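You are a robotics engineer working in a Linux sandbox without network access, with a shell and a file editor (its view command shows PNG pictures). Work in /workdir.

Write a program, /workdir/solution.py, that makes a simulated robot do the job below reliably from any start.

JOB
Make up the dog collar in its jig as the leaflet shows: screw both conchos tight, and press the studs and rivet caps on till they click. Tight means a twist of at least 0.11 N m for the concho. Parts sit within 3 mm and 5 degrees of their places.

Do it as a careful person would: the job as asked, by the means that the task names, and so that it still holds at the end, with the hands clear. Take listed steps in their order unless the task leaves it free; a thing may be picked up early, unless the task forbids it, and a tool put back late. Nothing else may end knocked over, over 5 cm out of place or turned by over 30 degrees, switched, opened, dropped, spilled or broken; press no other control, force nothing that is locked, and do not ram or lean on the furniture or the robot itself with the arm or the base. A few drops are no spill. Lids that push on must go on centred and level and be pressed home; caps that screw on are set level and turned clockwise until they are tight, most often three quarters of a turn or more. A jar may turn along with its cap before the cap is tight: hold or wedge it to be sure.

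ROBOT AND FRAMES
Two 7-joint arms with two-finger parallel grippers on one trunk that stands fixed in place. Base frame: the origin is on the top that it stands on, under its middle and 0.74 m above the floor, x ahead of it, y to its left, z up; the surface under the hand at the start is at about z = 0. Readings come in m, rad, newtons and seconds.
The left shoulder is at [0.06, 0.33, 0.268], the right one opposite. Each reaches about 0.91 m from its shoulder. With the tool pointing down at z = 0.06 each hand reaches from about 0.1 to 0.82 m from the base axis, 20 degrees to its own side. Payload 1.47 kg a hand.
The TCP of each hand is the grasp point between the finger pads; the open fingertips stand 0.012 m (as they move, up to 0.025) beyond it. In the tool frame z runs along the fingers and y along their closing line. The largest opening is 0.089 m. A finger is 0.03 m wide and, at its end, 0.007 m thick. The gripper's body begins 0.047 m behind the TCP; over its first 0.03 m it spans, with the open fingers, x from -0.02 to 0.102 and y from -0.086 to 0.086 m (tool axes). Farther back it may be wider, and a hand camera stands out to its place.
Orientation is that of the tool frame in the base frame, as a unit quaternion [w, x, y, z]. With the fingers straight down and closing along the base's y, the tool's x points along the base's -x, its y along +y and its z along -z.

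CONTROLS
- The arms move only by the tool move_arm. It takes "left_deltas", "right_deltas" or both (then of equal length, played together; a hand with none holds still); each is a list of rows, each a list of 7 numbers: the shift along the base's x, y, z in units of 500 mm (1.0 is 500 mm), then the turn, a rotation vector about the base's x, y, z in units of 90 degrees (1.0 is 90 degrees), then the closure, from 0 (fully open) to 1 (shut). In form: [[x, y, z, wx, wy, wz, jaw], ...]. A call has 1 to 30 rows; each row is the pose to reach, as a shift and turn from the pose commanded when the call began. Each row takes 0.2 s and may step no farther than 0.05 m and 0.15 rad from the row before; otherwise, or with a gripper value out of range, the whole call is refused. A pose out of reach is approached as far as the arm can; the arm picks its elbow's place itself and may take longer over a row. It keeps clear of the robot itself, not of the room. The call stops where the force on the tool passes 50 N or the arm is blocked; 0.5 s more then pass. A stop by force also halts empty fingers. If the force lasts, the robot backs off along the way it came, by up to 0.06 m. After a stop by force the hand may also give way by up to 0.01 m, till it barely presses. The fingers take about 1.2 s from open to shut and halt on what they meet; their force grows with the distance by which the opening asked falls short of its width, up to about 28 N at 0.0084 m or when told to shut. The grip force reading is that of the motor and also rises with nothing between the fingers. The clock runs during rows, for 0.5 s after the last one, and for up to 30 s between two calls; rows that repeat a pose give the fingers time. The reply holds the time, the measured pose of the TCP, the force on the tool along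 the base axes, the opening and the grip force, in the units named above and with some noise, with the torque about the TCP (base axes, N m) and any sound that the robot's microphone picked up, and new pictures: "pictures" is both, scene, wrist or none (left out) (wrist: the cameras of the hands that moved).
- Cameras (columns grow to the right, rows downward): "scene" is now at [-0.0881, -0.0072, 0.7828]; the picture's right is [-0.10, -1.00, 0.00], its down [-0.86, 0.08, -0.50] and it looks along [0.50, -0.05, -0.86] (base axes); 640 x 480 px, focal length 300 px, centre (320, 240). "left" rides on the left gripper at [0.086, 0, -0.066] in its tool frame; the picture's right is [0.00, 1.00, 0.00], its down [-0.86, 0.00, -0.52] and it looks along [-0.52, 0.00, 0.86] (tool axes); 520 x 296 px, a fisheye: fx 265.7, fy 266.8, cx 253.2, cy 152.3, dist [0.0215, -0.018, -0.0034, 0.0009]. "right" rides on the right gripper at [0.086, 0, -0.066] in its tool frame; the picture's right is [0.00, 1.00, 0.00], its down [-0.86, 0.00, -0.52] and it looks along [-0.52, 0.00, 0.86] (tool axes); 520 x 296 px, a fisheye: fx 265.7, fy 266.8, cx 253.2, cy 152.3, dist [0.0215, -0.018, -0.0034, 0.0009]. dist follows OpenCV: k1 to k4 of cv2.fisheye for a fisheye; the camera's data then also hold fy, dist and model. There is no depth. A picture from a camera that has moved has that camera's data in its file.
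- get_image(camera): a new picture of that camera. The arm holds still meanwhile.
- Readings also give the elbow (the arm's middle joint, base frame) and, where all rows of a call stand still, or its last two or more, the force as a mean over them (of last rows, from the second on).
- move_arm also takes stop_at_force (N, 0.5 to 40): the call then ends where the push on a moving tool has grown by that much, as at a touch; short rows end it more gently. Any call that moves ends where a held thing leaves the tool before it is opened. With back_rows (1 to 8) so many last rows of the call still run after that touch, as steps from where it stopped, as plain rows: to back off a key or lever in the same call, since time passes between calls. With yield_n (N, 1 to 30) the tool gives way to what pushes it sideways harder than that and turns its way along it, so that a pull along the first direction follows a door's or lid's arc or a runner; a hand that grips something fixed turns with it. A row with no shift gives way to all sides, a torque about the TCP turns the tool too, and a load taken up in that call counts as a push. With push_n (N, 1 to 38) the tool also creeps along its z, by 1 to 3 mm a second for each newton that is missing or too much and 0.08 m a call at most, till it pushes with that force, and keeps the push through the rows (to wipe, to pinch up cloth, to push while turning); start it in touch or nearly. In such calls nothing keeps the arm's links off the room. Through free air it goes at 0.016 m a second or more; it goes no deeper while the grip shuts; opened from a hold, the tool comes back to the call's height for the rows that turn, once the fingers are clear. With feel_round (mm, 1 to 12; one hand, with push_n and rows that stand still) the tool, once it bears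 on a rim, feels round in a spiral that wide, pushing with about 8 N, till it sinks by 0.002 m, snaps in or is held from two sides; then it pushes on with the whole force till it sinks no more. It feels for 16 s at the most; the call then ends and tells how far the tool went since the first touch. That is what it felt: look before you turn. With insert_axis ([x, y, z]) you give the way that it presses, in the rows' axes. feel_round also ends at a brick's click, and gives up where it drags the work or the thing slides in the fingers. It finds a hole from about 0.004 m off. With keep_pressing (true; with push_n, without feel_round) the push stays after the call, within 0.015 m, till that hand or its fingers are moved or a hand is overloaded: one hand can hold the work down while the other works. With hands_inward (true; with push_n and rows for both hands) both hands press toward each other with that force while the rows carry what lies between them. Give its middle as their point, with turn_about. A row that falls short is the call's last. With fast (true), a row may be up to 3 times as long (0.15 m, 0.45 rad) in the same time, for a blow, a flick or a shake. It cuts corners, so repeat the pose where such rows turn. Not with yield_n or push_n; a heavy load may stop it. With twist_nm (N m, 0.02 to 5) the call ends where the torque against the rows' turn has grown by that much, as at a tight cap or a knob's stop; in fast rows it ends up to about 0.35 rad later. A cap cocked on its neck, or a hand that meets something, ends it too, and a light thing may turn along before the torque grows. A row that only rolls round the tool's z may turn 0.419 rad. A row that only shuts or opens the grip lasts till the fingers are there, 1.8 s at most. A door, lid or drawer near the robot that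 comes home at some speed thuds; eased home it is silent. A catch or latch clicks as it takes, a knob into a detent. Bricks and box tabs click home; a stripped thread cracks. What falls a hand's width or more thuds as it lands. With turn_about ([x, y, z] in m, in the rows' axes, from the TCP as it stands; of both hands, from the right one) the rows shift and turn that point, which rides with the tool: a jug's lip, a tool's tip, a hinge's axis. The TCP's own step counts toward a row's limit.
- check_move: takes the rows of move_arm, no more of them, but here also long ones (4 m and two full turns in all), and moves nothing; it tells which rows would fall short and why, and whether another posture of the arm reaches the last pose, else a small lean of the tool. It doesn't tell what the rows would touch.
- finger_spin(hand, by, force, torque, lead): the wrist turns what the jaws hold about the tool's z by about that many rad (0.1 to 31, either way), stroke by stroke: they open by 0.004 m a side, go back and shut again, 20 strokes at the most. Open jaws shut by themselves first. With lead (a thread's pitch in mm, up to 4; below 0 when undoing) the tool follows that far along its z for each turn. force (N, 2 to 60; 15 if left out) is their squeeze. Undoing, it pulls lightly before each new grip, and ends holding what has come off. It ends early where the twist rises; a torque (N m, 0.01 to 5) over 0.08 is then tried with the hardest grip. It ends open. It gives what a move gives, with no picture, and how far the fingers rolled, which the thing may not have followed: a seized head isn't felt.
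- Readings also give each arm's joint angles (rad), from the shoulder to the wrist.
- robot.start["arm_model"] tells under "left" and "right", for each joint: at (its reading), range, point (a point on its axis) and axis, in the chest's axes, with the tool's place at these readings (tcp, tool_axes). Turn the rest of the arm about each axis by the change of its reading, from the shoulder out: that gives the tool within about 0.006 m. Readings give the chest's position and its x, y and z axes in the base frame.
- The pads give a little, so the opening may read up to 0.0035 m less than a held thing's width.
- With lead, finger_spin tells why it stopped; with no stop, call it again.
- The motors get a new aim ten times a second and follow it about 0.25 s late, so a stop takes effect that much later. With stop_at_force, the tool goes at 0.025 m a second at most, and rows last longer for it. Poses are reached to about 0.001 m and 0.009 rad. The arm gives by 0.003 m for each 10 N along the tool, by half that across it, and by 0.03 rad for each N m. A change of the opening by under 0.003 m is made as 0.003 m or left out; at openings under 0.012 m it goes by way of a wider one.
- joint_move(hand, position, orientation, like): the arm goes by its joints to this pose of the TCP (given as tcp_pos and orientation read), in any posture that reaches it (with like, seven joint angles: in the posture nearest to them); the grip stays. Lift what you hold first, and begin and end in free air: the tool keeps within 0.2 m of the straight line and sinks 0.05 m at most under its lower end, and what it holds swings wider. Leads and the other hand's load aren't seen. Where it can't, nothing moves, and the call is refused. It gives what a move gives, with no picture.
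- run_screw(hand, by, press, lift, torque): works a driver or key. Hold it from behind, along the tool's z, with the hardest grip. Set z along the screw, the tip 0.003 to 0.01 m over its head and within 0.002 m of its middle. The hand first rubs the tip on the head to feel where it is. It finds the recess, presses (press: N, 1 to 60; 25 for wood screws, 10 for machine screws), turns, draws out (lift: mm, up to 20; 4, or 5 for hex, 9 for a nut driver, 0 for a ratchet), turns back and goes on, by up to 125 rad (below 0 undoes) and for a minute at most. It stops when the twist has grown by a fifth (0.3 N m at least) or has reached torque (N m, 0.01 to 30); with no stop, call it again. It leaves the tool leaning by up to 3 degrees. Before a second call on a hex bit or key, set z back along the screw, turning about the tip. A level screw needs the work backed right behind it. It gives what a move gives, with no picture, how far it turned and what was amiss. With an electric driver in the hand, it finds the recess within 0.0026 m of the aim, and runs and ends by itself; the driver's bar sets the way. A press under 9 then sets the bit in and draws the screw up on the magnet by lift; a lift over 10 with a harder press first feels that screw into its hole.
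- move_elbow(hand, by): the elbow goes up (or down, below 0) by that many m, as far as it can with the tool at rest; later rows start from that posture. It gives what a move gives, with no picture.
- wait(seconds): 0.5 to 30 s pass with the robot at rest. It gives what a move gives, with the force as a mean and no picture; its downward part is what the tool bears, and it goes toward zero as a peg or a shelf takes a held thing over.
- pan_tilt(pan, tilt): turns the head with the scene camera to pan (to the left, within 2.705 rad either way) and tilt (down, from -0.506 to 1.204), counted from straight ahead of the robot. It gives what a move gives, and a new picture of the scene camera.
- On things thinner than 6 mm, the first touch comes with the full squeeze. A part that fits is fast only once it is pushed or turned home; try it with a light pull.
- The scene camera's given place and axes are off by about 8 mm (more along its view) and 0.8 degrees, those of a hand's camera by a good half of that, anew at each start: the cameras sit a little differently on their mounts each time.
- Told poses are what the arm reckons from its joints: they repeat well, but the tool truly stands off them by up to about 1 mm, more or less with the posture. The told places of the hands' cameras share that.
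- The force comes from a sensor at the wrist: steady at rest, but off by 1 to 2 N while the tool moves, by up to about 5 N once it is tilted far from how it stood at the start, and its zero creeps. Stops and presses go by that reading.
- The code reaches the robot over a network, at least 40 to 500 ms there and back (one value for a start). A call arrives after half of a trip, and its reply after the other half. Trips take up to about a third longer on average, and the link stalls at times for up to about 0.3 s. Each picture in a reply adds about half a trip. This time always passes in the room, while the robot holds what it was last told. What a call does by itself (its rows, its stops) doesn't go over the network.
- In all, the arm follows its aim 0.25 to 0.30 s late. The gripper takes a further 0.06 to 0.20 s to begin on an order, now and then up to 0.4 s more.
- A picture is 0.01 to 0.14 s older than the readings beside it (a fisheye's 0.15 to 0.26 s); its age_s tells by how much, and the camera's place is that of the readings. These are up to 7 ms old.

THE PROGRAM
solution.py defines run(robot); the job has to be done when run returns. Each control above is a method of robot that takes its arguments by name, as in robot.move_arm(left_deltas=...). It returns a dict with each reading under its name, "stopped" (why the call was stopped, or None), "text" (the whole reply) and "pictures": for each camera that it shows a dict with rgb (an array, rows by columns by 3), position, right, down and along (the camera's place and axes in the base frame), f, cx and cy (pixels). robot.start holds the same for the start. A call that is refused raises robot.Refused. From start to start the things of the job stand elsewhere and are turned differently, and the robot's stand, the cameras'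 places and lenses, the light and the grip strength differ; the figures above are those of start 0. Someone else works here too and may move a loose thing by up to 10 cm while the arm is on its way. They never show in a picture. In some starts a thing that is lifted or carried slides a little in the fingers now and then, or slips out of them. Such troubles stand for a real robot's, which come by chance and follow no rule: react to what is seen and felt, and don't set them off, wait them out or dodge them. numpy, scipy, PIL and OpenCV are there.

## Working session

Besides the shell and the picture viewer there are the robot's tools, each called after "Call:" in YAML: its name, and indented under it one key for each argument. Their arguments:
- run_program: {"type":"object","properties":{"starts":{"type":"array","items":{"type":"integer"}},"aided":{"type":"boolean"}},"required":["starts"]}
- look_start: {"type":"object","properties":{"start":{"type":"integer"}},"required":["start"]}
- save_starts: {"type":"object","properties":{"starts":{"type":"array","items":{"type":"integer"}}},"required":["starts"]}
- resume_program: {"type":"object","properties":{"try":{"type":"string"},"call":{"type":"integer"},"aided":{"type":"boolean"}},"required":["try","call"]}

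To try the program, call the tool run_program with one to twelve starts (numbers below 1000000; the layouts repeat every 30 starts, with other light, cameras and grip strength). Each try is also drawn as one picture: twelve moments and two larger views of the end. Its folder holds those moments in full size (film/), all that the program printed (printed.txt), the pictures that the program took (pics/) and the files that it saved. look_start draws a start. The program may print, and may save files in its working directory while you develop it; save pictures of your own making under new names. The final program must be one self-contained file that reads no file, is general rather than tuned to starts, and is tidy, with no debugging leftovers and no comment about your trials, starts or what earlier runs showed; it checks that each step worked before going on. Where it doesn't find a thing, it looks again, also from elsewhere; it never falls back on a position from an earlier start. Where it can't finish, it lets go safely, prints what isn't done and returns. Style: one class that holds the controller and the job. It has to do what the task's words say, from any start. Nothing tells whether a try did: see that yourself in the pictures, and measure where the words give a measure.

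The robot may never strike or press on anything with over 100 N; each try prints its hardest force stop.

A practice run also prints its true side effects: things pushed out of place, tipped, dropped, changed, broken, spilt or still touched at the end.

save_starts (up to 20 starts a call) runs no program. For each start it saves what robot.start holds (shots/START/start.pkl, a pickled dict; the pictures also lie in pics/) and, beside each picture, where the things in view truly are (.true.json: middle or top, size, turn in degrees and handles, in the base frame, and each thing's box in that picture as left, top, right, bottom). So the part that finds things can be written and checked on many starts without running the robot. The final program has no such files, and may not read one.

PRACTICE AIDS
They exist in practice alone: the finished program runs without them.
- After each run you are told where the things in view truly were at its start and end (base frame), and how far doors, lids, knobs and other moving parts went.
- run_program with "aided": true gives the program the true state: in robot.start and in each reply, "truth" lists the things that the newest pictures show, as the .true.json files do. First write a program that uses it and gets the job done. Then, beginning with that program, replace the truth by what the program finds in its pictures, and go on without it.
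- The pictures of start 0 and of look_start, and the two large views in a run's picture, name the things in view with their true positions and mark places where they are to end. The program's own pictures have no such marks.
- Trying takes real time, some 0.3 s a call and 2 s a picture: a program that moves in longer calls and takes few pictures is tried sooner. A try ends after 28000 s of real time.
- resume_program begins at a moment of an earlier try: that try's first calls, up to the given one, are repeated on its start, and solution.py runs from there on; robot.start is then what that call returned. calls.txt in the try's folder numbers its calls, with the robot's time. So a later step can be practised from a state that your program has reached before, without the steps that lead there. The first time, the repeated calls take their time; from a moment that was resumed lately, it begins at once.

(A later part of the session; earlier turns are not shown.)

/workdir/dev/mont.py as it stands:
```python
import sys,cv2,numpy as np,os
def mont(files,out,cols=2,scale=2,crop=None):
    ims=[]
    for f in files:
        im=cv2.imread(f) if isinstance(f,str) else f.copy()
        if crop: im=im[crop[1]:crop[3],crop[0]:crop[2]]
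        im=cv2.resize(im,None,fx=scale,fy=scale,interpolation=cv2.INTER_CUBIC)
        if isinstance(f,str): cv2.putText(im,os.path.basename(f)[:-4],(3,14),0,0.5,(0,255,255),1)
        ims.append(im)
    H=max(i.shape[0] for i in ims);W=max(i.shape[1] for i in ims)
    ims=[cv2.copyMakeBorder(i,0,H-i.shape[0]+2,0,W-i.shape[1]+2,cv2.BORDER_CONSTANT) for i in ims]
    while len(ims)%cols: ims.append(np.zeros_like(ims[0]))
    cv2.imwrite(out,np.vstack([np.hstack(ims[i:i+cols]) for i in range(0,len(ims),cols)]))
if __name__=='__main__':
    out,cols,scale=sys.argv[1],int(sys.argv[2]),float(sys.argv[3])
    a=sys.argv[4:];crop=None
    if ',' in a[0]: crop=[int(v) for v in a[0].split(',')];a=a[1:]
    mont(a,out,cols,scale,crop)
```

Call:
run_program:
  starts: [0,7,5,19]
  aided: true

```text
start 0: the program ran to its end; ended at 138 s after 121 calls; force stops 0; side effects: none; picture: runs/005_start0/film.png
truly, at the start (base frame, m): tan face strap middle [0.363, -0.055, 0.024], turned -90.0 degrees; brass collar plate middle [0.288, 0.02, 0.022], turned -90.0 degrees; red rosette middle [0.288, -0.155, 0.023], turned -90.0 degrees; red rosette middle [0.288, -0.215, 0.023], turned -90.0 degrees; lead ring tab middle [0.361, 0.207, 0.036], turned -90.0 degrees; rivet cap middle [0.412, -0.116, 0.006], turned 85.0 degrees; rivet cap middle [0.32, 0.012, 0.018], turned 167.0 degrees; concho middle [0.412, 0.069, 0.007], turned -167.0 degrees; concho middle [0.393, -0.396, 0.013], turned 108.0 degrees; cone stud middle [0.365, 0.292, 0.006], turned 19.0 degrees; cone stud middle [0.321, 0.04, 0.019], turned -9.0 degrees; cone stud middle [0.317, 0.109, 0.019], turned 178.0 degrees; cone stud middle [0.408, -0.35, 0.007], turned 123.0 degrees; cone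 stud middle [0.391, -0.294, 0.019], turned 97.0 degrees; cone stud middle [0.325, -0.267, 0.019], turned -73.0 degrees; collar leaflet middle [0.565, 0.056, 0.133], turned -89.0 degrees
truly, at the end (base frame, m): tan face strap middle [0.363, -0.055, 0.024], turned -90.0 degrees; brass collar plate middle [0.288, 0.02, 0.022], turned -90.0 degrees; red rosette middle [0.288, -0.155, 0.023], turned -90.0 degrees; red rosette middle [0.288, -0.215, 0.023], turned -90.0 degrees; lead ring tab middle [0.361, 0.207, 0.036], turned -90.0 degrees; rivet cap middle [0.412, -0.116, 0.006], turned 85.0 degrees; rivet cap middle [0.32, 0.012, 0.018], turned 167.0 degrees; concho middle [0.412, 0.069, 0.007], turned -167.0 degrees; concho middle [0.393, -0.396, 0.013], turned 108.0 degrees; cone stud middle [0.365, 0.292, 0.006], turned 19.0 degrees; cone stud middle [0.321, 0.04, 0.019], turned -9.0 degrees; cone stud middle [0.317, 0.109, 0.019], turned 178.0 degrees; cone stud middle [0.408, -0.35, 0.007], turned 123.0 degrees; cone stud middle [0.391, -0.294, 0.019], turned 97.0 degrees; cone stud middle [0.325, -0.267, 0.019], turned -73.0 degrees; red sewing spool middle [0.25, -0.48, 0.022], turned -90.0 degrees
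, -2.147]
go left [ 0.28  -0.055  0.12 ] err [ 0.  -0.5  0.6] [0. 0. 0.] t 101.0 None real 1.05 0.0888 [1.011, 0.068, 0.042, 2.295, -0.003, 0.778, -2.086]
go left [ 0.36  -0.055  0.08 ] err [ 0.3 -0.1  0.4] [0. 0. 0.] t 103.4 None real 1.48 0.0888 [0.909, 0.274, 0.0, 2.155, 0.0, 0.712, -2.232]
go left [ 0.24  -0.055  0.07 ] err [-0.1  0.4  0.8] [0. 0. 0.] t 105.2 None real 1.14 0.0888 [1.028, 0.122, 0.105, 2.405, -0.023, 0.614, -1.99]
go left [0.24  0.065 0.07 ] err [ 0.  -0.1  0.3] [-0.002  0.     0.002] t 106.9 None real 1.03 0.0888 [0.934, -0.19, 0.044, 2.77, 0.016, 0.56, -2.178]
go left [ 0.24  -0.175  0.07 ] err [ 0.1 -0.4  0. ] [0. 0. 0.] t 109.3 None real 1.62 0.0888 [1.133, 0.429, 0.101, 1.958, -0.061, 0.757, -1.869]
go left [ 0.34  -0.215  0.08 ] err [ 0.3 -0.1 -0.1] [0.    0.002 0.002] t 111.0 None real 1.05 0.0888 [1.052, 0.641, 0.054, 1.578, -0.038, 0.925, -2.021]
go left [0.34  0.145 0.08 ] err [-0.3  0.4  0.3] [-0.002  0.     0.002] t 113.9 None real 1.81 0.0888 [0.66, -0.173, -0.08, 2.714, -0.023, 0.6, -2.539]
go left [ 0.31  -0.025  0.12 ] err [-0.5 -0.5 -0.1] [0.0019 0.0007 0.0042] t 116.1 None real 1.4 0.0888 [0.784, 0.042, 0.176, 2.33, -0.012, 0.773, -1.47]
go left [ 0.28  -0.005  0.12 ] err [ 0.  -0.6 -0.3] [-0.0002 -0.0028  0.0038] t 118.1 None real 1.31 0.0888 [0.789, -0.063, 0.202, 2.45, 0.016, 0.75, -0.759]
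go left [ 0.31  -0.085  0.12 ] err [-0.2 -0.2  0.2] [ 0.0033  0.0031 -0.0023] t 122.2 None real 2.62 0.0888 [0.815, 0.195, 0.222, 2.135, -0.058, 0.82, -2.772]
go left [ 0.28  -0.105  0.12 ] err [ 0.3 -0.2  0.3] [-0.0031  0.0026  0.0005] t 124.3 None real 1.32 0.0888 [0.023, 0.456, 1.157, 2.101, -0.527, 0.918, -3.063]
go left [ 0.31  -0.055  0.12 ] err [-0.2  0.3  0.3] [-0.0019 -0.0022  0.0004] t 127.5 None real 2.2 0.0888 [-0.007, 0.503, 0.951, 1.963, -0.049, 1.15, -2.176]
go left [ 0.31  -0.055  0.12 ] err [-0.5 -0.6  0.9] [-0.0042 -0.0043  0.0011] t 129.6 None real 1.32 0.0888 [0.449, 0.522, 0.766, 1.796, -0.508, 1.435, -1.724]
go left [ 0.31  -0.055  0.12 ] err [-0.5 -0.1 -0.1] [ 0.0022 -0.0035  0.0028] t 132.0 None real 1.52 0.0888 [-0.075, -0.035, 1.051, 2.517, 0.827, 0.372, -2.897]
go left [ 0.28  -0.055  0.12 ] err [-0.4 -0.2  0.3] [0.0014 0.0009 0.0043] t 133.9 None real 1.15 0.0888 [-0.471, -0.202, 1.613, 2.424, -0.127, 0.593, -1.881]
go left [0.25 0.4  0.28] err [-0.1 -0.4  0.2] [-0.002  0.002  0.002] t 137.7 None real 2.54 0.0888 [0.541, -1.213, -0.489, 2.597, -0.459, 1.703, -2.847]
1798824381.80732 1798824505.8087335

start 7: the program ran to its end; ended at 91 s after 68 calls; force stops 0; side effects: none; picture: runs/005_start7/film.png
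truly, at the start (base frame, m): tan face strap middle [0.363, -0.105, 0.024], turned -90.0 degrees; brass collar plate middle [0.288, -0.03, 0.022], turned -90.0 degrees; red rosette middle [0.288, -0.205, 0.023], turned -90.0 degrees; red rosette middle [0.288, -0.265, 0.023], turned -90.0 degrees; lead ring tab middle [0.361, 0.157, 0.036], turned -90.0 degrees; rivet cap middle [0.405, 0.152, 0.006], turned 18.0 degrees; rivet cap middle [0.46, -0.213, 0.006], turned 75.0 degrees; concho middle [0.423, 0.042, 0.007], turned -137.0 degrees; concho middle [0.351, -0.392, 0.019], turned 37.0 degrees; cone stud middle [0.277, 0.241, 0.007], turned 159.0 degrees; cone stud middle [0.437, -0.159, 0.007], turned 39.0 degrees; cone stud middle [0.429, -0.069, 0.007], turned 159.0 degrees; cone stud middle [0.248, -0.452, 0.007], turned -179.0 degrees; cone stud middle [0.337, -0.453, 0.009], turned -97.0 degrees; cone stud middle [0.38, -0.334, 0.019], turned -155.0 degrees; collar leaflet middle [0.586, -0.009, 0.133], turned -89.0 degrees
truly, at the end (base frame, m): tan face strap middle [0.363, -0.105, 0.024], turned -90.0 degrees; brass collar plate middle [0.288, -0.03, 0.022], turned -90.0 degrees; red rosette middle [0.288, -0.205, 0.023], turned -90.0 degrees; red rosette middle [0.288, -0.265, 0.023], turned -90.0 degrees; lead ring tab middle [0.361, 0.157, 0.036], turned -90.0 degrees; rivet cap middle [0.405, 0.152, 0.006], turned 18.0 degrees; rivet cap middle [0.46, -0.213, 0.006], turned 75.0 degrees; concho middle [0.423, 0.042, 0.007], turned -137.0 degrees; concho middle [0.351, -0.392, 0.019], turned 37.0 degrees; cone stud middle [0.277, 0.241, 0.007], turned 159.0 degrees; cone stud middle [0.437, -0.159, 0.007], turned 39.0 degrees; cone stud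 middle [0.429, -0.069, 0.007], turned 159.0 degrees; cone stud middle [0.248, -0.452, 0.007], turned -179.0 degrees; cone stud middle [0.337, -0.453, 0.009], turned -97.0 degrees; cone stud middle [0.38, -0.334, 0.019], turned -155.0 degrees; cream sewing spool middle [0.32, -0.53, 0.022], turned -90.0 degrees
 0.0, 1.049, -2.093]
go left [ 0.28  -0.105  0.12 ] err [-0.1 -0.2 -0.4] [0.002 0.    0.   ] t 49.7 None real 1.09 0.0887 [1.07, 0.199, 0.035, 2.128, -0.01, 0.817, -2.032]
go left [ 0.36  -0.105  0.08 ] err [-0.4 -0.4  0.4] [0.    0.    0.002] t 52.3 None real 1.51 0.0887 [0.962, 0.386, 0.007, 1.986, -0.003, 0.77, -2.169]
go left [ 0.24  -0.105  0.07 ] err [-1.   0.2  0.6] [0. 0. 0.] t 54.4 None real 1.29 0.0887 [1.136, 0.246, 0.045, 2.232, -0.019, 0.665, -1.948]
go left [0.24  0.015 0.07 ] err [-0.6 -0.1  0.3] [0.    0.    0.002] t 56.3 None real 1.16 0.0887 [1.035, -0.054, 0.017, 2.625, 0.002, 0.571, -2.089]
go left [ 0.24  -0.225  0.07 ] err [-0.8 -0.1 -0.6] [0.002 0.    0.   ] t 58.8 None real 1.7 0.0887 [1.203, 0.565, 0.065, 1.738, -0.047, 0.843, -1.854]
go left [ 0.34  -0.265  0.08 ] err [0.2 0.4 0.3] [0.002 0.    0.002] t 60.7 None real 1.19 0.0887 [1.115, 0.803, 0.023, 1.3, -0.019, 1.04, -2.0]
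go left [0.34  0.095 0.08 ] err [-0.1  0.2  0.1] [0.    0.    0.002] t 63.8 None real 2.1 0.0887 [0.744, -0.075, -0.047, 2.611, -0.005, 0.607, -2.438]
go left [ 0.31  -0.075  0.12 ] err [-0.6 -0.2 -0.1] [-0.0007  0.0019  0.0023] t 66.2 None real 1.53 0.0887 [1.002, 0.162, 0.016, 2.175, 0.0, 0.803, -1.421]
go left [ 0.28  -0.055  0.12 ] err [-0.8 -0.4  0.5] [-0.0028  0.0002  0.0023] t 68.5 None real 1.49 0.0887 [1.045, 0.065, 0.007, 2.3, 0.003, 0.775, -0.689]
go left [ 0.31  -0.135  0.12 ] err [-0.8 -0.2 -0.2] [0.0026 0.0012 0.0021] t 72.8 None real 2.83 0.0887 [0.902, 0.323, 0.19, 1.958, -0.079, 0.869, -2.705]
go left [ 0.28  -0.155  0.12 ] err [-0.3  0.1  0.2] [0.     0.     0.0034] t 75.1 None real 1.46 0.0887 [0.328, 0.508, 0.918, 1.92, -0.492, 0.956, -3.058]
go left [ 0.31  -0.105  0.12 ] err [-0.4 -0.2  0.4] [ 0.0024 -0.0042  0.0015] t 78.5 None real 2.38 0.0887 [0.278, 0.55, 0.738, 1.794, 0.007, 1.183, -2.159]
go left [ 0.31  -0.105  0.12 ] err [-0.6 -0.4  0.4] [-0.0022  0.      0.    ] t 81.0 None real 1.55 0.0887 [0.7, 0.62, 0.565, 1.573, -0.456, 1.497, -1.752]
go left [ 0.31  -0.105  0.12 ] err [-0.2  0.5  0.1] [0.0022 0.     0.    ] t 83.6 None real 1.85 0.0887 [0.026, 0.168, 0.993, 2.421, 0.387, 0.271, -2.512]
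go left [ 0.28  -0.105  0.12 ] err [-0.7 -0.1 -0.2] [-0.0023 -0.001   0.0017] t 85.8 None real 1.26 0.0887 [0.557, 0.187, 0.651, 2.224, -0.6, 0.744, -1.504]
go left [0.25 0.4  0.28] err [0.7 0.5 0.7] [ 0.004 -0.002  0.004] t 90.4 None real 3.03 0.0887 [0.585, -1.236, -0.504, 2.592, -0.483, 1.723, -2.812]
1798824382.2974994 1798824468.0917058

start 5: the program ran to its end; ended at 104 s after 68 calls; force stops 0; side effects: none; picture: runs/005_start5/film.png
truly, at the start (base frame, m): tan face strap middle [0.413, -0.005, 0.024], turned -90.0 degrees; brass collar plate middle [0.338, 0.07, 0.022], turned -90.0 degrees; red rosette middle [0.338, -0.105, 0.023], turned -90.0 degrees; red rosette middle [0.338, -0.165, 0.023], turned -90.0 degrees; lead ring tab middle [0.411, 0.257, 0.036], turned -90.0 degrees; rivet cap middle [0.474, -0.088, 0.006], turned 31.0 degrees; rivet cap middle [0.344, 0.252, 0.018], turned -39.0 degrees; concho middle [0.472, 0.065, 0.007], turned 29.0 degrees; concho middle [0.405, -0.258, 0.019], turned 166.0 degrees; cone stud middle [0.425, 0.31, 0.019], turned 55.0 degrees; cone stud middle [0.371, 0.22, 0.019], turned -71.0 degrees; cone stud middle [0.469, 0.224, 0.007], turned -108.0 degrees; cone stud middle [0.338, -0.351, 0.007], turned -98.0 degrees; cone stud middle [0.382, -0.359, 0.007], turned -175.0 degrees; cone stud middle [0.463, -0.211, 0.007], turned -73.0 degrees; collar leaflet middle [0.59, -0.012, 0.133], turned -91.0 degrees
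truly, at the end (base frame, m): tan face strap middle [0.413, -0.005, 0.024], turned -90.0 degrees; brass collar plate middle [0.338, 0.07, 0.022], turned -90.0 degrees; red rosette middle [0.338, -0.105, 0.023], turned -90.0 degrees; red rosette middle [0.338, -0.165, 0.023], turned -90.0 degrees; lead ring tab middle [0.411, 0.257, 0.036], turned -90.0 degrees; rivet cap middle [0.474, -0.088, 0.006], turned 31.0 degrees; rivet cap middle [0.344, 0.252, 0.018], turned -39.0 degrees; concho middle [0.472, 0.065, 0.007], turned 29.0 degrees; concho middle [0.405, -0.258, 0.019], turned 166.0 degrees; cone stud middle [0.425, 0.31, 0.019], turned 55.0 degrees; cone stud middle [0.371, 0.22, 0.019], turned -71.0 degrees; cone stud middle [0.469, 0.224, 0.007], turned -108.0 degrees; cone stud middle [0.338, -0.351, 0.007], turned -98.0 degrees; cone stud middle [0.382, -0.359, 0.007], turned -175.0 degrees; cone stud middle [0.463, -0.211, 0.007], turned -73.0 degrees; blue sewing spool middle [0.23, -0.43, 0.022], turned -90.0 degrees
err [-0.1  0.  -0.4] [-0.002  0.     0.   ] t 59.0 None real 1.34 0.0889 [1.246, 0.03, -0.354, 2.347, 0.016, 0.764, -2.262]
go left [ 0.41  -0.005  0.08 ] err [-0.1 -0.4 -0.6] [-0.002  0.     0.   ] t 61.3 None real 1.35 0.0889 [1.182, 0.29, -0.426, 2.169, 0.183, 0.712, -2.512]
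go left [ 0.29  -0.005  0.07 ] err [-0.3  0.  -0.5] [-0.004 -0.002  0.   ] t 63.7 None real 1.48 0.0889 [1.321, 0.077, -0.347, 2.475, 0.047, 0.592, -2.208]
go left [0.29  0.115 0.07 ] err [-0.1  0.2  0.2] [-0.002 -0.002  0.002] t 66.0 None real 1.33 0.0889 [1.208, -0.236, -0.492, 2.787, -0.206, 0.571, -2.239]
go left [ 0.29  -0.125  0.07 ] err [-0.5 -0.1  0. ] [0.    0.    0.002] t 68.9 None real 1.8 0.0889 [1.403, 0.372, -0.312, 2.07, 0.168, 0.723, -2.154]
go left [ 0.39  -0.165  0.08 ] err [ 0.7 -0.2 -0.3] [0.    0.    0.002] t 71.2 None real 1.52 0.0889 [1.244, 0.607, -0.314, 1.669, 0.227, 0.901, -2.3]
go left [0.39  0.195 0.08 ] err [ 0.  -0.1 -0.3] [ 0.    -0.002  0.002] t 74.9 None real 2.31 0.0889 [0.997, -0.124, -0.621, 2.641, -0.127, 0.604, -2.656]
go left [0.36  0.025 0.12 ] err [-0.7 -0.4  0. ] [ 0.0007 -0.0019  0.0023] t 77.7 None real 1.74 0.0889 [1.133, 0.021, -0.337, 2.356, 0.009, 0.764, -1.651]
go left [0.33  0.045 0.12 ] err [ 0.2 -0.4  0.4] [-0.0002 -0.0028 -0.0005] t 80.4 None real 1.58 0.0889 [1.105, -0.093, -0.291, 2.478, -0.04, 0.75, -0.897]
go left [ 0.36  -0.035  0.12 ] err [ 0.4 -0.6 -0.6] [ 0.0012 -0.0026  0.0021] t 85.0 None real 3.0 0.0889 [1.148, 0.161, -0.271, 2.187, 0.054, 0.799, -2.997]
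go left [ 0.33  -0.055  0.12 ] err [-0.1 -0.1  0.1] [ 0.0002 -0.0028  0.0005] t 87.9 None real 1.72 0.0889 [-0.307, 0.604, 1.379, 2.152, -0.73, 0.997, -3.06]
go left [ 0.36  -0.005  0.12 ] err [0.1 0.1 0.1] [-0.002  -0.0042  0.0004] t 91.8 None real 2.43 0.0889 [-0.265, 0.623, 1.114, 1.941, -0.232, 1.227, -2.175]
go left [ 0.36  -0.005  0.12 ] err [ 0.3  0.  -0.1] [ 0.0016 -0.0009  0.0039] t 94.5 None real 1.53 0.0889 [0.176, 0.532, 0.92, 1.868, -0.613, 1.435, -1.785]
go left [ 0.36  -0.005  0.12 ] err [-0.1 -0.1  0. ] [ 0.0022 -0.0039  0.0009] t 97.6 None real 1.71 0.0889 [-0.934, 0.358, 1.646, 2.566, -0.037, 0.314, -2.443]
go left [ 0.33  -0.005  0.12 ] err [-0.1 -0.5  0.2] [ 0.0014 -0.0053  0.0043] t 100.1 None real 1.4 0.0889 [-1.265, 0.077, 2.234, 2.484, -0.567, 0.606, -1.717]
go left [0.25 0.4  0.28] err [ 0.1 -0.1 -0.5] [-0.006 -0.006 -0.002] t 104.0 None real 2.41 0.0889 [-2.084, 1.525, 2.548, 2.548, -0.667, 2.002, -2.438]
1798824383.1773095 1798824476.6291819

start 19: the program ran to its end; ended at 97 s after 68 calls; force stops 0; side effects: none; picture: runs/005_start19/film.png
truly, at the start (base frame, m): tan face strap middle [0.363, 0.045, 0.024], turned -90.0 degrees; brass collar plate middle [0.288, 0.12, 0.022], turned -90.0 degrees; red rosette middle [0.288, -0.055, 0.023], turned -90.0 degrees; red rosette middle [0.288, -0.115, 0.023], turned -90.0 degrees; lead ring tab middle [0.361, 0.307, 0.036], turned -90.0 degrees; rivet cap middle [0.428, 0.098, 0.006], turned 127.0 degrees; rivet cap middle [0.414, 0.134, 0.006], turned -1.0 degrees; concho middle [0.288, -0.001, 0.019], turned 90.0 degrees; concho middle [0.338, -0.185, 0.019], turned 7.0 degrees; cone stud middle [0.32, 0.312, 0.019], turned -73.0 degrees; cone stud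 middle [0.288, 0.29, 0.021], turned 90.0 degrees; cone stud middle [0.442, 0.222, 0.007], turned 96.0 degrees; cone stud middle [0.354, -0.296, 0.006], turned 100.0 degrees; cone stud middle [0.388, -0.229, 0.019], turned -14.0 degrees; cone stud middle [0.243, -0.275, 0.019], turned 58.0 degrees; collar leaflet middle [0.57, 0.047, 0.133], turned -89.0 degrees
truly, at the end (base frame, m): tan face strap middle [0.363, 0.045, 0.024], turned -90.0 degrees; brass collar plate middle [0.288, 0.12, 0.022], turned -90.0 degrees; red rosette middle [0.288, -0.055, 0.023], turned -90.0 degrees; red rosette middle [0.288, -0.115, 0.023], turned -90.0 degrees; lead ring tab middle [0.361, 0.307, 0.036], turned -90.0 degrees; rivet cap middle [0.428, 0.098, 0.006], turned 127.0 degrees; rivet cap middle [0.414, 0.134, 0.006], turned -1.0 degrees; concho middle [0.288, -0.001, 0.019], turned 90.0 degrees; concho middle [0.338, -0.185, 0.019], turned 7.0 degrees; cone stud middle [0.32, 0.312, 0.019], turned -73.0 degrees; cone stud middle [0.288, 0.29, 0.021], turned 90.0 degrees; cone stud middle [0.442, 0.222, 0.007], turned 96.0 degrees; cone stud middle [0.354, -0.296, 0.006], turned 100.0 degrees; cone stud middle [0.388, -0.229, 0.019], turned -14.0 degrees; cone stud middle [0.243, -0.275, 0.019], turned 58.0 degrees; red sewing spool middle [0.25, -0.38, 0.022], turned -90.0 degrees
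 1.009, -2.238]
go left [0.28  0.045 0.12 ] err [-0.1  0.2  0. ] [0.002 0.    0.002] t 54.9 None real 1.1 0.0888 [1.077, -0.199, -0.166, 2.59, -0.049, 0.749, -2.19]
go left [0.36  0.045 0.08 ] err [ 0.4  0.7 -0.3] [0.002 0.002 0.002] t 56.9 None real 1.22 0.0888 [1.004, 0.073, -0.244, 2.438, 0.03, 0.635, -2.403]
go left [0.24  0.045 0.07 ] err [ 0.2  0.2 -0.1] [0. 0. 0.] t 59.1 None real 1.31 0.0888 [1.1, -0.134, -0.098, 2.714, -0.026, 0.562, -2.115]
go left [0.24  0.165 0.07 ] err [0.  0.3 0.1] [0.    0.002 0.002] t 61.1 None real 1.23 0.0888 [0.942, -0.511, -0.262, 3.016, -0.215, 0.634, -2.253]
go left [ 0.24  -0.075  0.07 ] err [ 0.  -0.3 -0.3] [0.002 0.    0.002] t 63.7 None real 1.7 0.0888 [1.206, 0.176, -0.052, 2.334, 0.016, 0.634, -1.998]
go left [ 0.34  -0.115  0.08 ] err [ 0.6  0.4 -0.4] [0.002 0.002 0.002] t 65.7 None real 1.29 0.0888 [1.073, 0.38, -0.07, 1.998, 0.037, 0.766, -2.159]
go left [0.34  0.245 0.08 ] err [-0.2  0.  -0.1] [0.    0.002 0.002] t 68.9 None real 2.15 0.0888 [0.695, -0.353, -0.447, 2.848, -0.255, 0.63, -2.662]
go left [0.31  0.075 0.12 ] err [-0.6 -0.3 -0.1] [ 0.0033 -0.0031  0.0004] t 71.5 None real 1.7 0.0888 [0.841, -0.206, -0.042, 2.601, -0.019, 0.745, -1.628]
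go left [0.28  0.095 0.12 ] err [-0.1 -0.3  0.3] [ 0.0026 -0.0031 -0.0005] t 73.9 None real 1.59 0.0888 [0.756, -0.332, 0.068, 2.714, 0.026, 0.761, -0.942]
go left [0.31  0.015 0.12 ] err [ 0.   0.5 -0.4] [-0.0007 -0.0019 -0.0023] t 78.3 None real 2.91 0.0888 [0.977, -0.059, -0.077, 2.449, -0.007, 0.75, -2.939]
go left [ 0.28  -0.005  0.12 ] err [ 0.2 -0.2  0.4] [-0.0002  0.0028 -0.0023] t 82.6 None real 2.84 0.0888 [2.59, -1.03, -1.422, 2.354, -1.077, 1.293, -2.77]
go left [0.31  0.045 0.12 ] err [ 0.4  0.1 -0.1] [ 0.0024 -0.0022  0.0015] t 86.2 None real 2.49 0.0888 [2.473, -0.927, -1.602, 2.192, -0.576, 1.3, -1.881]
go left [0.31  0.045 0.12 ] err [0.4 0.3 0. ] [-0.0003  0.0028 -0.0035] t 88.7 None real 1.42 0.0888 [2.871, -0.613, -1.737, 2.135, -0.742, 1.477, -1.613]
go left [0.31  0.045 0.12 ] err [ 0.3 -0.3  0.1] [ 0.0022 -0.0019  0.0004] t 91.5 None real 1.72 0.0888 [1.972, -1.009, -1.422, 2.704, -1.129, 0.682, -1.689]
go left [0.28  0.045 0.12 ] err [-0.1 -0.1 -0.1] [-0.0037 -0.0033 -0.0026] t 93.7 None real 1.27 0.0888 [2.15, -0.609, -1.114, 2.655, -1.077, 0.956, -1.326]
go left [0.25 0.4  0.28] err [-0.2  0.6  0. ] [-0.004 -0.008  0.   ] t 96.9 None real 1.99 0.0888 [1.278, -1.662, -0.574, 2.519, -0.717, 2.161, -2.26]
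1798824383.2773259 1798824471.361818
```

```bash
cd /workdir && cut -c1-150 runs/005_start0/printed.txt | sed -n 1,47p; ls runs/005_start0/pics | grep png | head -20
```

```text
go left [0.25 0.4  0.28] err [ 0.5 -0.2  0.2] [0. 0. 0.] t 3.4 None real 2.38 0.0888 [0.48, -1.187, -0.464, 2.602, -0.431, 1.676, -2.896]
go right [ 0.28  -0.055  0.1  ] err [-0.2 -0.1 -0.5] [-0.006 -0.002 -0.002] t 5.7 None real 1.55 0.0888 [1.644, -0.23, -0.764, 2.63, -0.255, 0.696, -2
go right [ 0.28  -0.055  0.1  ] err [ 0.  -0.2 -0.3] [ 0.    -0.002 -0.002] t 6.5 None real 0.85 0.0888 [1.642, -0.234, -0.766, 2.634, -0.255, 0.693, 
go right [ 0.28  -0.055  0.1  ] err [ 0.  -0.1 -0.2] [ 0.    -0.002 -0.002] t 7.4 None real 0.64 0.0888 [1.642, -0.232, -0.766, 2.634, -0.255, 0.695, 
go right [ 0.28  -0.055  0.1  ] err [ 0.  -0.2 -0.2] [ 0.    -0.002 -0.002] t 8.2 None real 0.6 0.0888 [1.642, -0.232, -0.766, 2.634, -0.255, 0.695, -
go right [ 0.28  -0.055  0.1  ] err [ 0.  -0.2 -0.2] [ 0.    -0.002 -0.002] t 10.1 None real 1.18 0.0888 [1.642, -0.232, -0.766, 2.634, -0.255, 0.695,
go right [ 0.2802 -0.055   0.1   ] err [-0.2 -0.1 -0.2] [ 0.    -0.002 -0.002] t 11.1 None real 0.72 0.0888 [1.642, -0.232, -0.766, 2.634, -0.255, 0.6
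go right [ 0.2804 -0.055   0.1   ] err [-0.4 -0.1 -0.2] [ 0.    -0.002 -0.002] t 11.9 None real 0.92 0.0888 [1.642, -0.232, -0.766, 2.634, -0.255, 0.6
go right [ 0.2806 -0.055   0.1   ] err [-0.6 -0.1 -0.2] [ 0.    -0.002 -0.002] t 12.8 None real 0.6 0.0888 [1.642, -0.232, -0.766, 2.634, -0.255, 0.69
go right [ 0.2808 -0.055   0.1   ] err [-0.8 -0.2 -0.2] [ 0.    -0.002 -0.002] t 13.7 None real 0.62 0.0888 [1.642, -0.232, -0.766, 2.634, -0.255, 0.6
go right [ 0.281 -0.055  0.1  ] err [ 0.1 -0.4 -0.3] [ 0.    -0.002 -0.002] t 14.5 None real 0.59 0.0888 [1.642, -0.23, -0.768, 2.632, -0.253, 0.693, 
go right [ 0.2812 -0.055   0.1   ] err [-0.2 -0.3 -0.2] [ 0.    -0.002 -0.002] t 15.4 None real 0.6 0.0888 [1.642, -0.23, -0.768, 2.632, -0.253, 0.693
go right [ 0.2812 -0.0548  0.1   ] err [-0.2 -0.6 -0.2] [ 0.    -0.002 -0.002] t 16.3 None real 0.59 0.0888 [1.642, -0.23, -0.768, 2.632, -0.253, 0.69
go right [ 0.2812 -0.0546  0.1   ] err [-0.2 -0.8 -0.3] [ 0.    -0.002 -0.002] t 17.1 None real 0.75 0.0888 [1.642, -0.23, -0.768, 2.632, -0.253, 0.69
go right [ 0.2812 -0.0544  0.1   ] err [ 0.   0.1 -0.5] [-0.002 -0.002 -0.002] t 18.0 None real 0.6 0.0888 [1.644, -0.227, -0.768, 2.628, -0.25, 0.693
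go right [ 0.2812 -0.0542  0.1   ] err [ 0.  -0.2 -0.5] [ 0.    -0.002 -0.002] t 18.8 None real 0.59 0.0888 [1.644, -0.227, -0.768, 2.628, -0.25, 0.69
go right [ 0.2812 -0.054   0.1   ] err [ 0.  -0.4 -0.5] [ 0.    -0.002 -0.002] t 19.7 None real 0.61 0.0888 [1.644, -0.227, -0.768, 2.628, -0.25, 0.69
go right [ 0.2812 -0.0538  0.1   ] err [ 0.  -0.6 -0.5] [ 0.    -0.002 -0.002] t 20.6 None real 0.62 0.0888 [1.644, -0.227, -0.768, 2.628, -0.25, 0.69
go right [ 0.2812 -0.0538  0.098 ] err [ 0.  -0.5 -0.8] [-0.002 -0.002 -0.002] t 21.4 None real 0.62 0.0888 [1.646, -0.22, -0.771, 2.63, -0.244, 0.684
go right [ 0.2812 -0.0538  0.096 ] err [ 0.  -0.6  0.5] [ 0.    -0.002 -0.002] t 22.3 None real 0.76 0.0888 [1.648, -0.216, -0.771, 2.632, -0.243, 0.6
go right [ 0.2812 -0.0538  0.094 ] err [ 0.  -0.4  0.2] [-0.002  0.    -0.002] t 23.3 None real 0.73 0.0888 [1.649, -0.208, -0.775, 2.634, -0.236, 0.6
go right [ 0.2812 -0.0538  0.092 ] err [ 0.2 -0.2 -0.1] [ 0.    -0.002 -0.002] t 24.2 None real 0.59 0.0888 [1.651, -0.201, -0.777, 2.635, -0.23, 0.66
go right [ 0.2812 -0.0538  0.09  ] err [ 0.1 -0.7 -0. ] [-0.002 -0.002 -0.002] t 25.1 None real 0.6 0.0888 [1.655, -0.192, -0.78, 2.637, -0.225, 0.654
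go right [ 0.2812 -0.0538  0.088 ] err [ 0.  -0.4 -0. ] [-0.002 -0.002 -0.002] t 25.9 None real 0.57 0.0888 [1.656, -0.183, -0.782, 2.639, -0.218, 0.6
go right [ 0.28  -0.055  0.1  ] err [-0.3 -0.5 -0.1] [ 0.    -0.002  0.   ] t 26.8 None real 0.59 0.0888 [1.635, -0.236, -0.759, 2.635, -0.255, 0.693,
go right [ 0.28  -0.055  0.07 ] err [ 0.3 -0.4 -0.3] [-0.002  0.    -0.002] t 27.6 None real 0.8 0.0888 [1.672, -0.119, -0.796, 2.658, -0.159, 0.572, 
go right [ 0.28  -0.055  0.06 ] err [0.5 0.  0.1] [ 0.    -0.002 -0.002] t 30.5 None real 1.87 0.0888 [1.682, -0.077, -0.803, 2.667, -0.113, 0.531, -2
go right [ 0.28  -0.055  0.1  ] err [-0.1 -0.4 -0.2] [ 0.002 -0.002 -0.002] t 31.6 None real 0.76 0.0888 [1.621, -0.234, -0.745, 2.635, -0.25, 0.691, 
go right [ 0.28  -0.055  0.07 ] err [ 0.1 -0.1 -0.1] [-0.002  0.    -0.002] t 32.5 None real 0.62 0.0888 [1.658, -0.119, -0.78, 2.658, -0.157, 0.574, 
go right [ 0.28  -0.055  0.06 ] err [-0.3  0.2 -0.2] [ 0.    -0.002 -0.002] t 35.3 None real 2.02 0.0888 [1.669, -0.075, -0.787, 2.667, -0.108, 0.531,
go right [ 0.28  -0.055  0.1  ] err [ 0.3 -0.2 -0.3] [ 0.    -0.002 -0.002] t 36.4 None real 0.77 0.0888 [1.663, -0.239, -0.789, 2.634, -0.269, 0.695,
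go right [ 0.28  -0.055  0.07 ] err [ 0.4  0.1 -0.4] [-0.004  0.    -0.002] t 37.2 None real 0.63 0.0888 [1.705, -0.12, -0.829, 2.656, -0.168, 0.574, 
go right [ 0.28  -0.055  0.06 ] err [ 0.3 -0.4 -0.5] [ 0.    -0.002 -0.002] t 40.1 None real 1.86 0.0888 [1.716, -0.079, -0.838, 2.667, -0.119, 0.531,
go right [ 0.28  -0.055  0.06 ] err [ 0.3 -0.5 -0.5] [ 0.    -0.002 -0.002] t 41.4 None real 1.13 0.0708 [1.716, -0.079, -0.838, 2.667, -0.119, 0.531,
go right [ 0.28  -0.055  0.06 ] err [ 0.3 -0.5 -0.5] [ 0.    -0.002 -0.002] t 42.8 None real 0.94 0.0527 [1.716, -0.079, -0.838, 2.667, -0.119, 0.529,
go right [ 0.28  -0.055  0.06 ] err [ 0.3 -0.5 -0.6] [ 0.    -0.002 -0.002] t 44.3 None real 0.94 0.0359 [1.716, -0.079, -0.838, 2.667, -0.119, 0.529,
go right [ 0.28  -0.055  0.06 ] err [ 0.3 -0.5 -0.6] [ 0.    -0.002 -0.002] t 45.8 None real 0.87 0.0269 [1.716, -0.079, -0.838, 2.667, -0.119, 0.529,
go right [ 0.28  -0.055  0.06 ] err [ 0.4 -0.4  0.4] [ 0.    -0.002 -0.002] t 47.0 None real 0.8 0.0181 [1.714, -0.082, -0.836, 2.667, -0.124, 0.534, 
go right [ 0.28  -0.055  0.06 ] err [ 0.4 -0.5  0.4] [ 0.    -0.002 -0.002] t 48.3 None real 0.78 0.0128 [1.714, -0.082, -0.836, 2.667, -0.124, 0.532,
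go right [ 0.28  -0.055  0.06 ] err [ 0.4 -0.5  0.3] [ 0.    -0.002 -0.002] t 49.6 None real 0.75 0.008 [1.714, -0.082, -0.836, 2.667, -0.124, 0.532, 
go right [ 0.28  -0.055  0.06 ] err [ 0.4 -0.5  0.3] [ 0.    -0.002 -0.002] t 51.2 None real 1.04 0.0048 [1.714, -0.082, -0.836, 2.667, -0.124, 0.532,
go right [ 0.28  -0.055  0.06 ] err [ 0.4 -0.5  0.3] [ 0.    -0.002 -0.002] t 52.5 None real 0.86 0.0 [1.714, -0.082, -0.836, 2.667, -0.124, 0.532, -2
go right [ 0.28  -0.055  0.06 ] err [-0.8 -0.3  0.2] [ 0.    -0.002 -0.002] t 54.0 None real 0.94 0.0181 [1.714, -0.084, -0.834, 2.669, -0.127, 0.532,
go right [ 0.28  -0.055  0.06 ] err [-0.7 -0.3  0.2] [ 0.    -0.002 -0.002] t 55.4 None real 0.89 0.0447 [1.714, -0.084, -0.834, 2.669, -0.127, 0.532,
go right [ 0.31  -0.055  0.2  ] err [-0.2 -0.5  0. ] [ 0.004 -0.004 -0.004] t 57.2 None real 1.12 0.0888 [1.621, -0.412, -0.731, 2.424, -0.314, 1.047,
go right [ 0.28  -0.055  0.12 ] err [ 0.4 -0.1  0. ] [ 0.    -0.002 -0.004] t 58.9 None real 1.01 0.0888 [1.637, -0.3, -0.752, 2.609, -0.295, 0.775, -
go right [ 0.36  -0.055  0.08 ] err [0.3 0.4 0.3] [ 0.    -0.002 -0.004] t 60.5 None real 1.07 0.0888 [1.665, 0.08, -0.916, 2.463, 0.106, 0.632, -2.47
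000_left.png
000_right.png
000_scene.png
042_right.png
044_right.png
046_right.png
049_right.png
051_right.png
053_right.png
055_right.png
058_right.png
060_right.png
062_right.png
064_right.png
067_right.png
069_right.png
071_right.png
074_right.png
076_right.png
078_right.png
```

```bash
cd /workdir && f(){ ls runs/005_start$1/pics/*_$2.png | sed -n $3p; }; python3 dev/mont.py view/a.png 3 1.25 $(f 7 right 2) $(f 5 right 2) $(f 19 right 2) $(f 7 left 5) $(f 5 left 5) $(f 19 left 5) $(f 7 right 10) $(f 5 left 9) $(f 19 right 8) $(f 7 left 4) $(f 5 right 11) $(f 19 left 14)
python3 dev/mont.py view/b.png 2 3 100,180,420,296 $(f 0 right 2) $(f 0 right 3) $(f 0 right 4) $(f 0 right 6) $(f 0 right 7) $(f 0 right 10)
```

```text
(no output)
```

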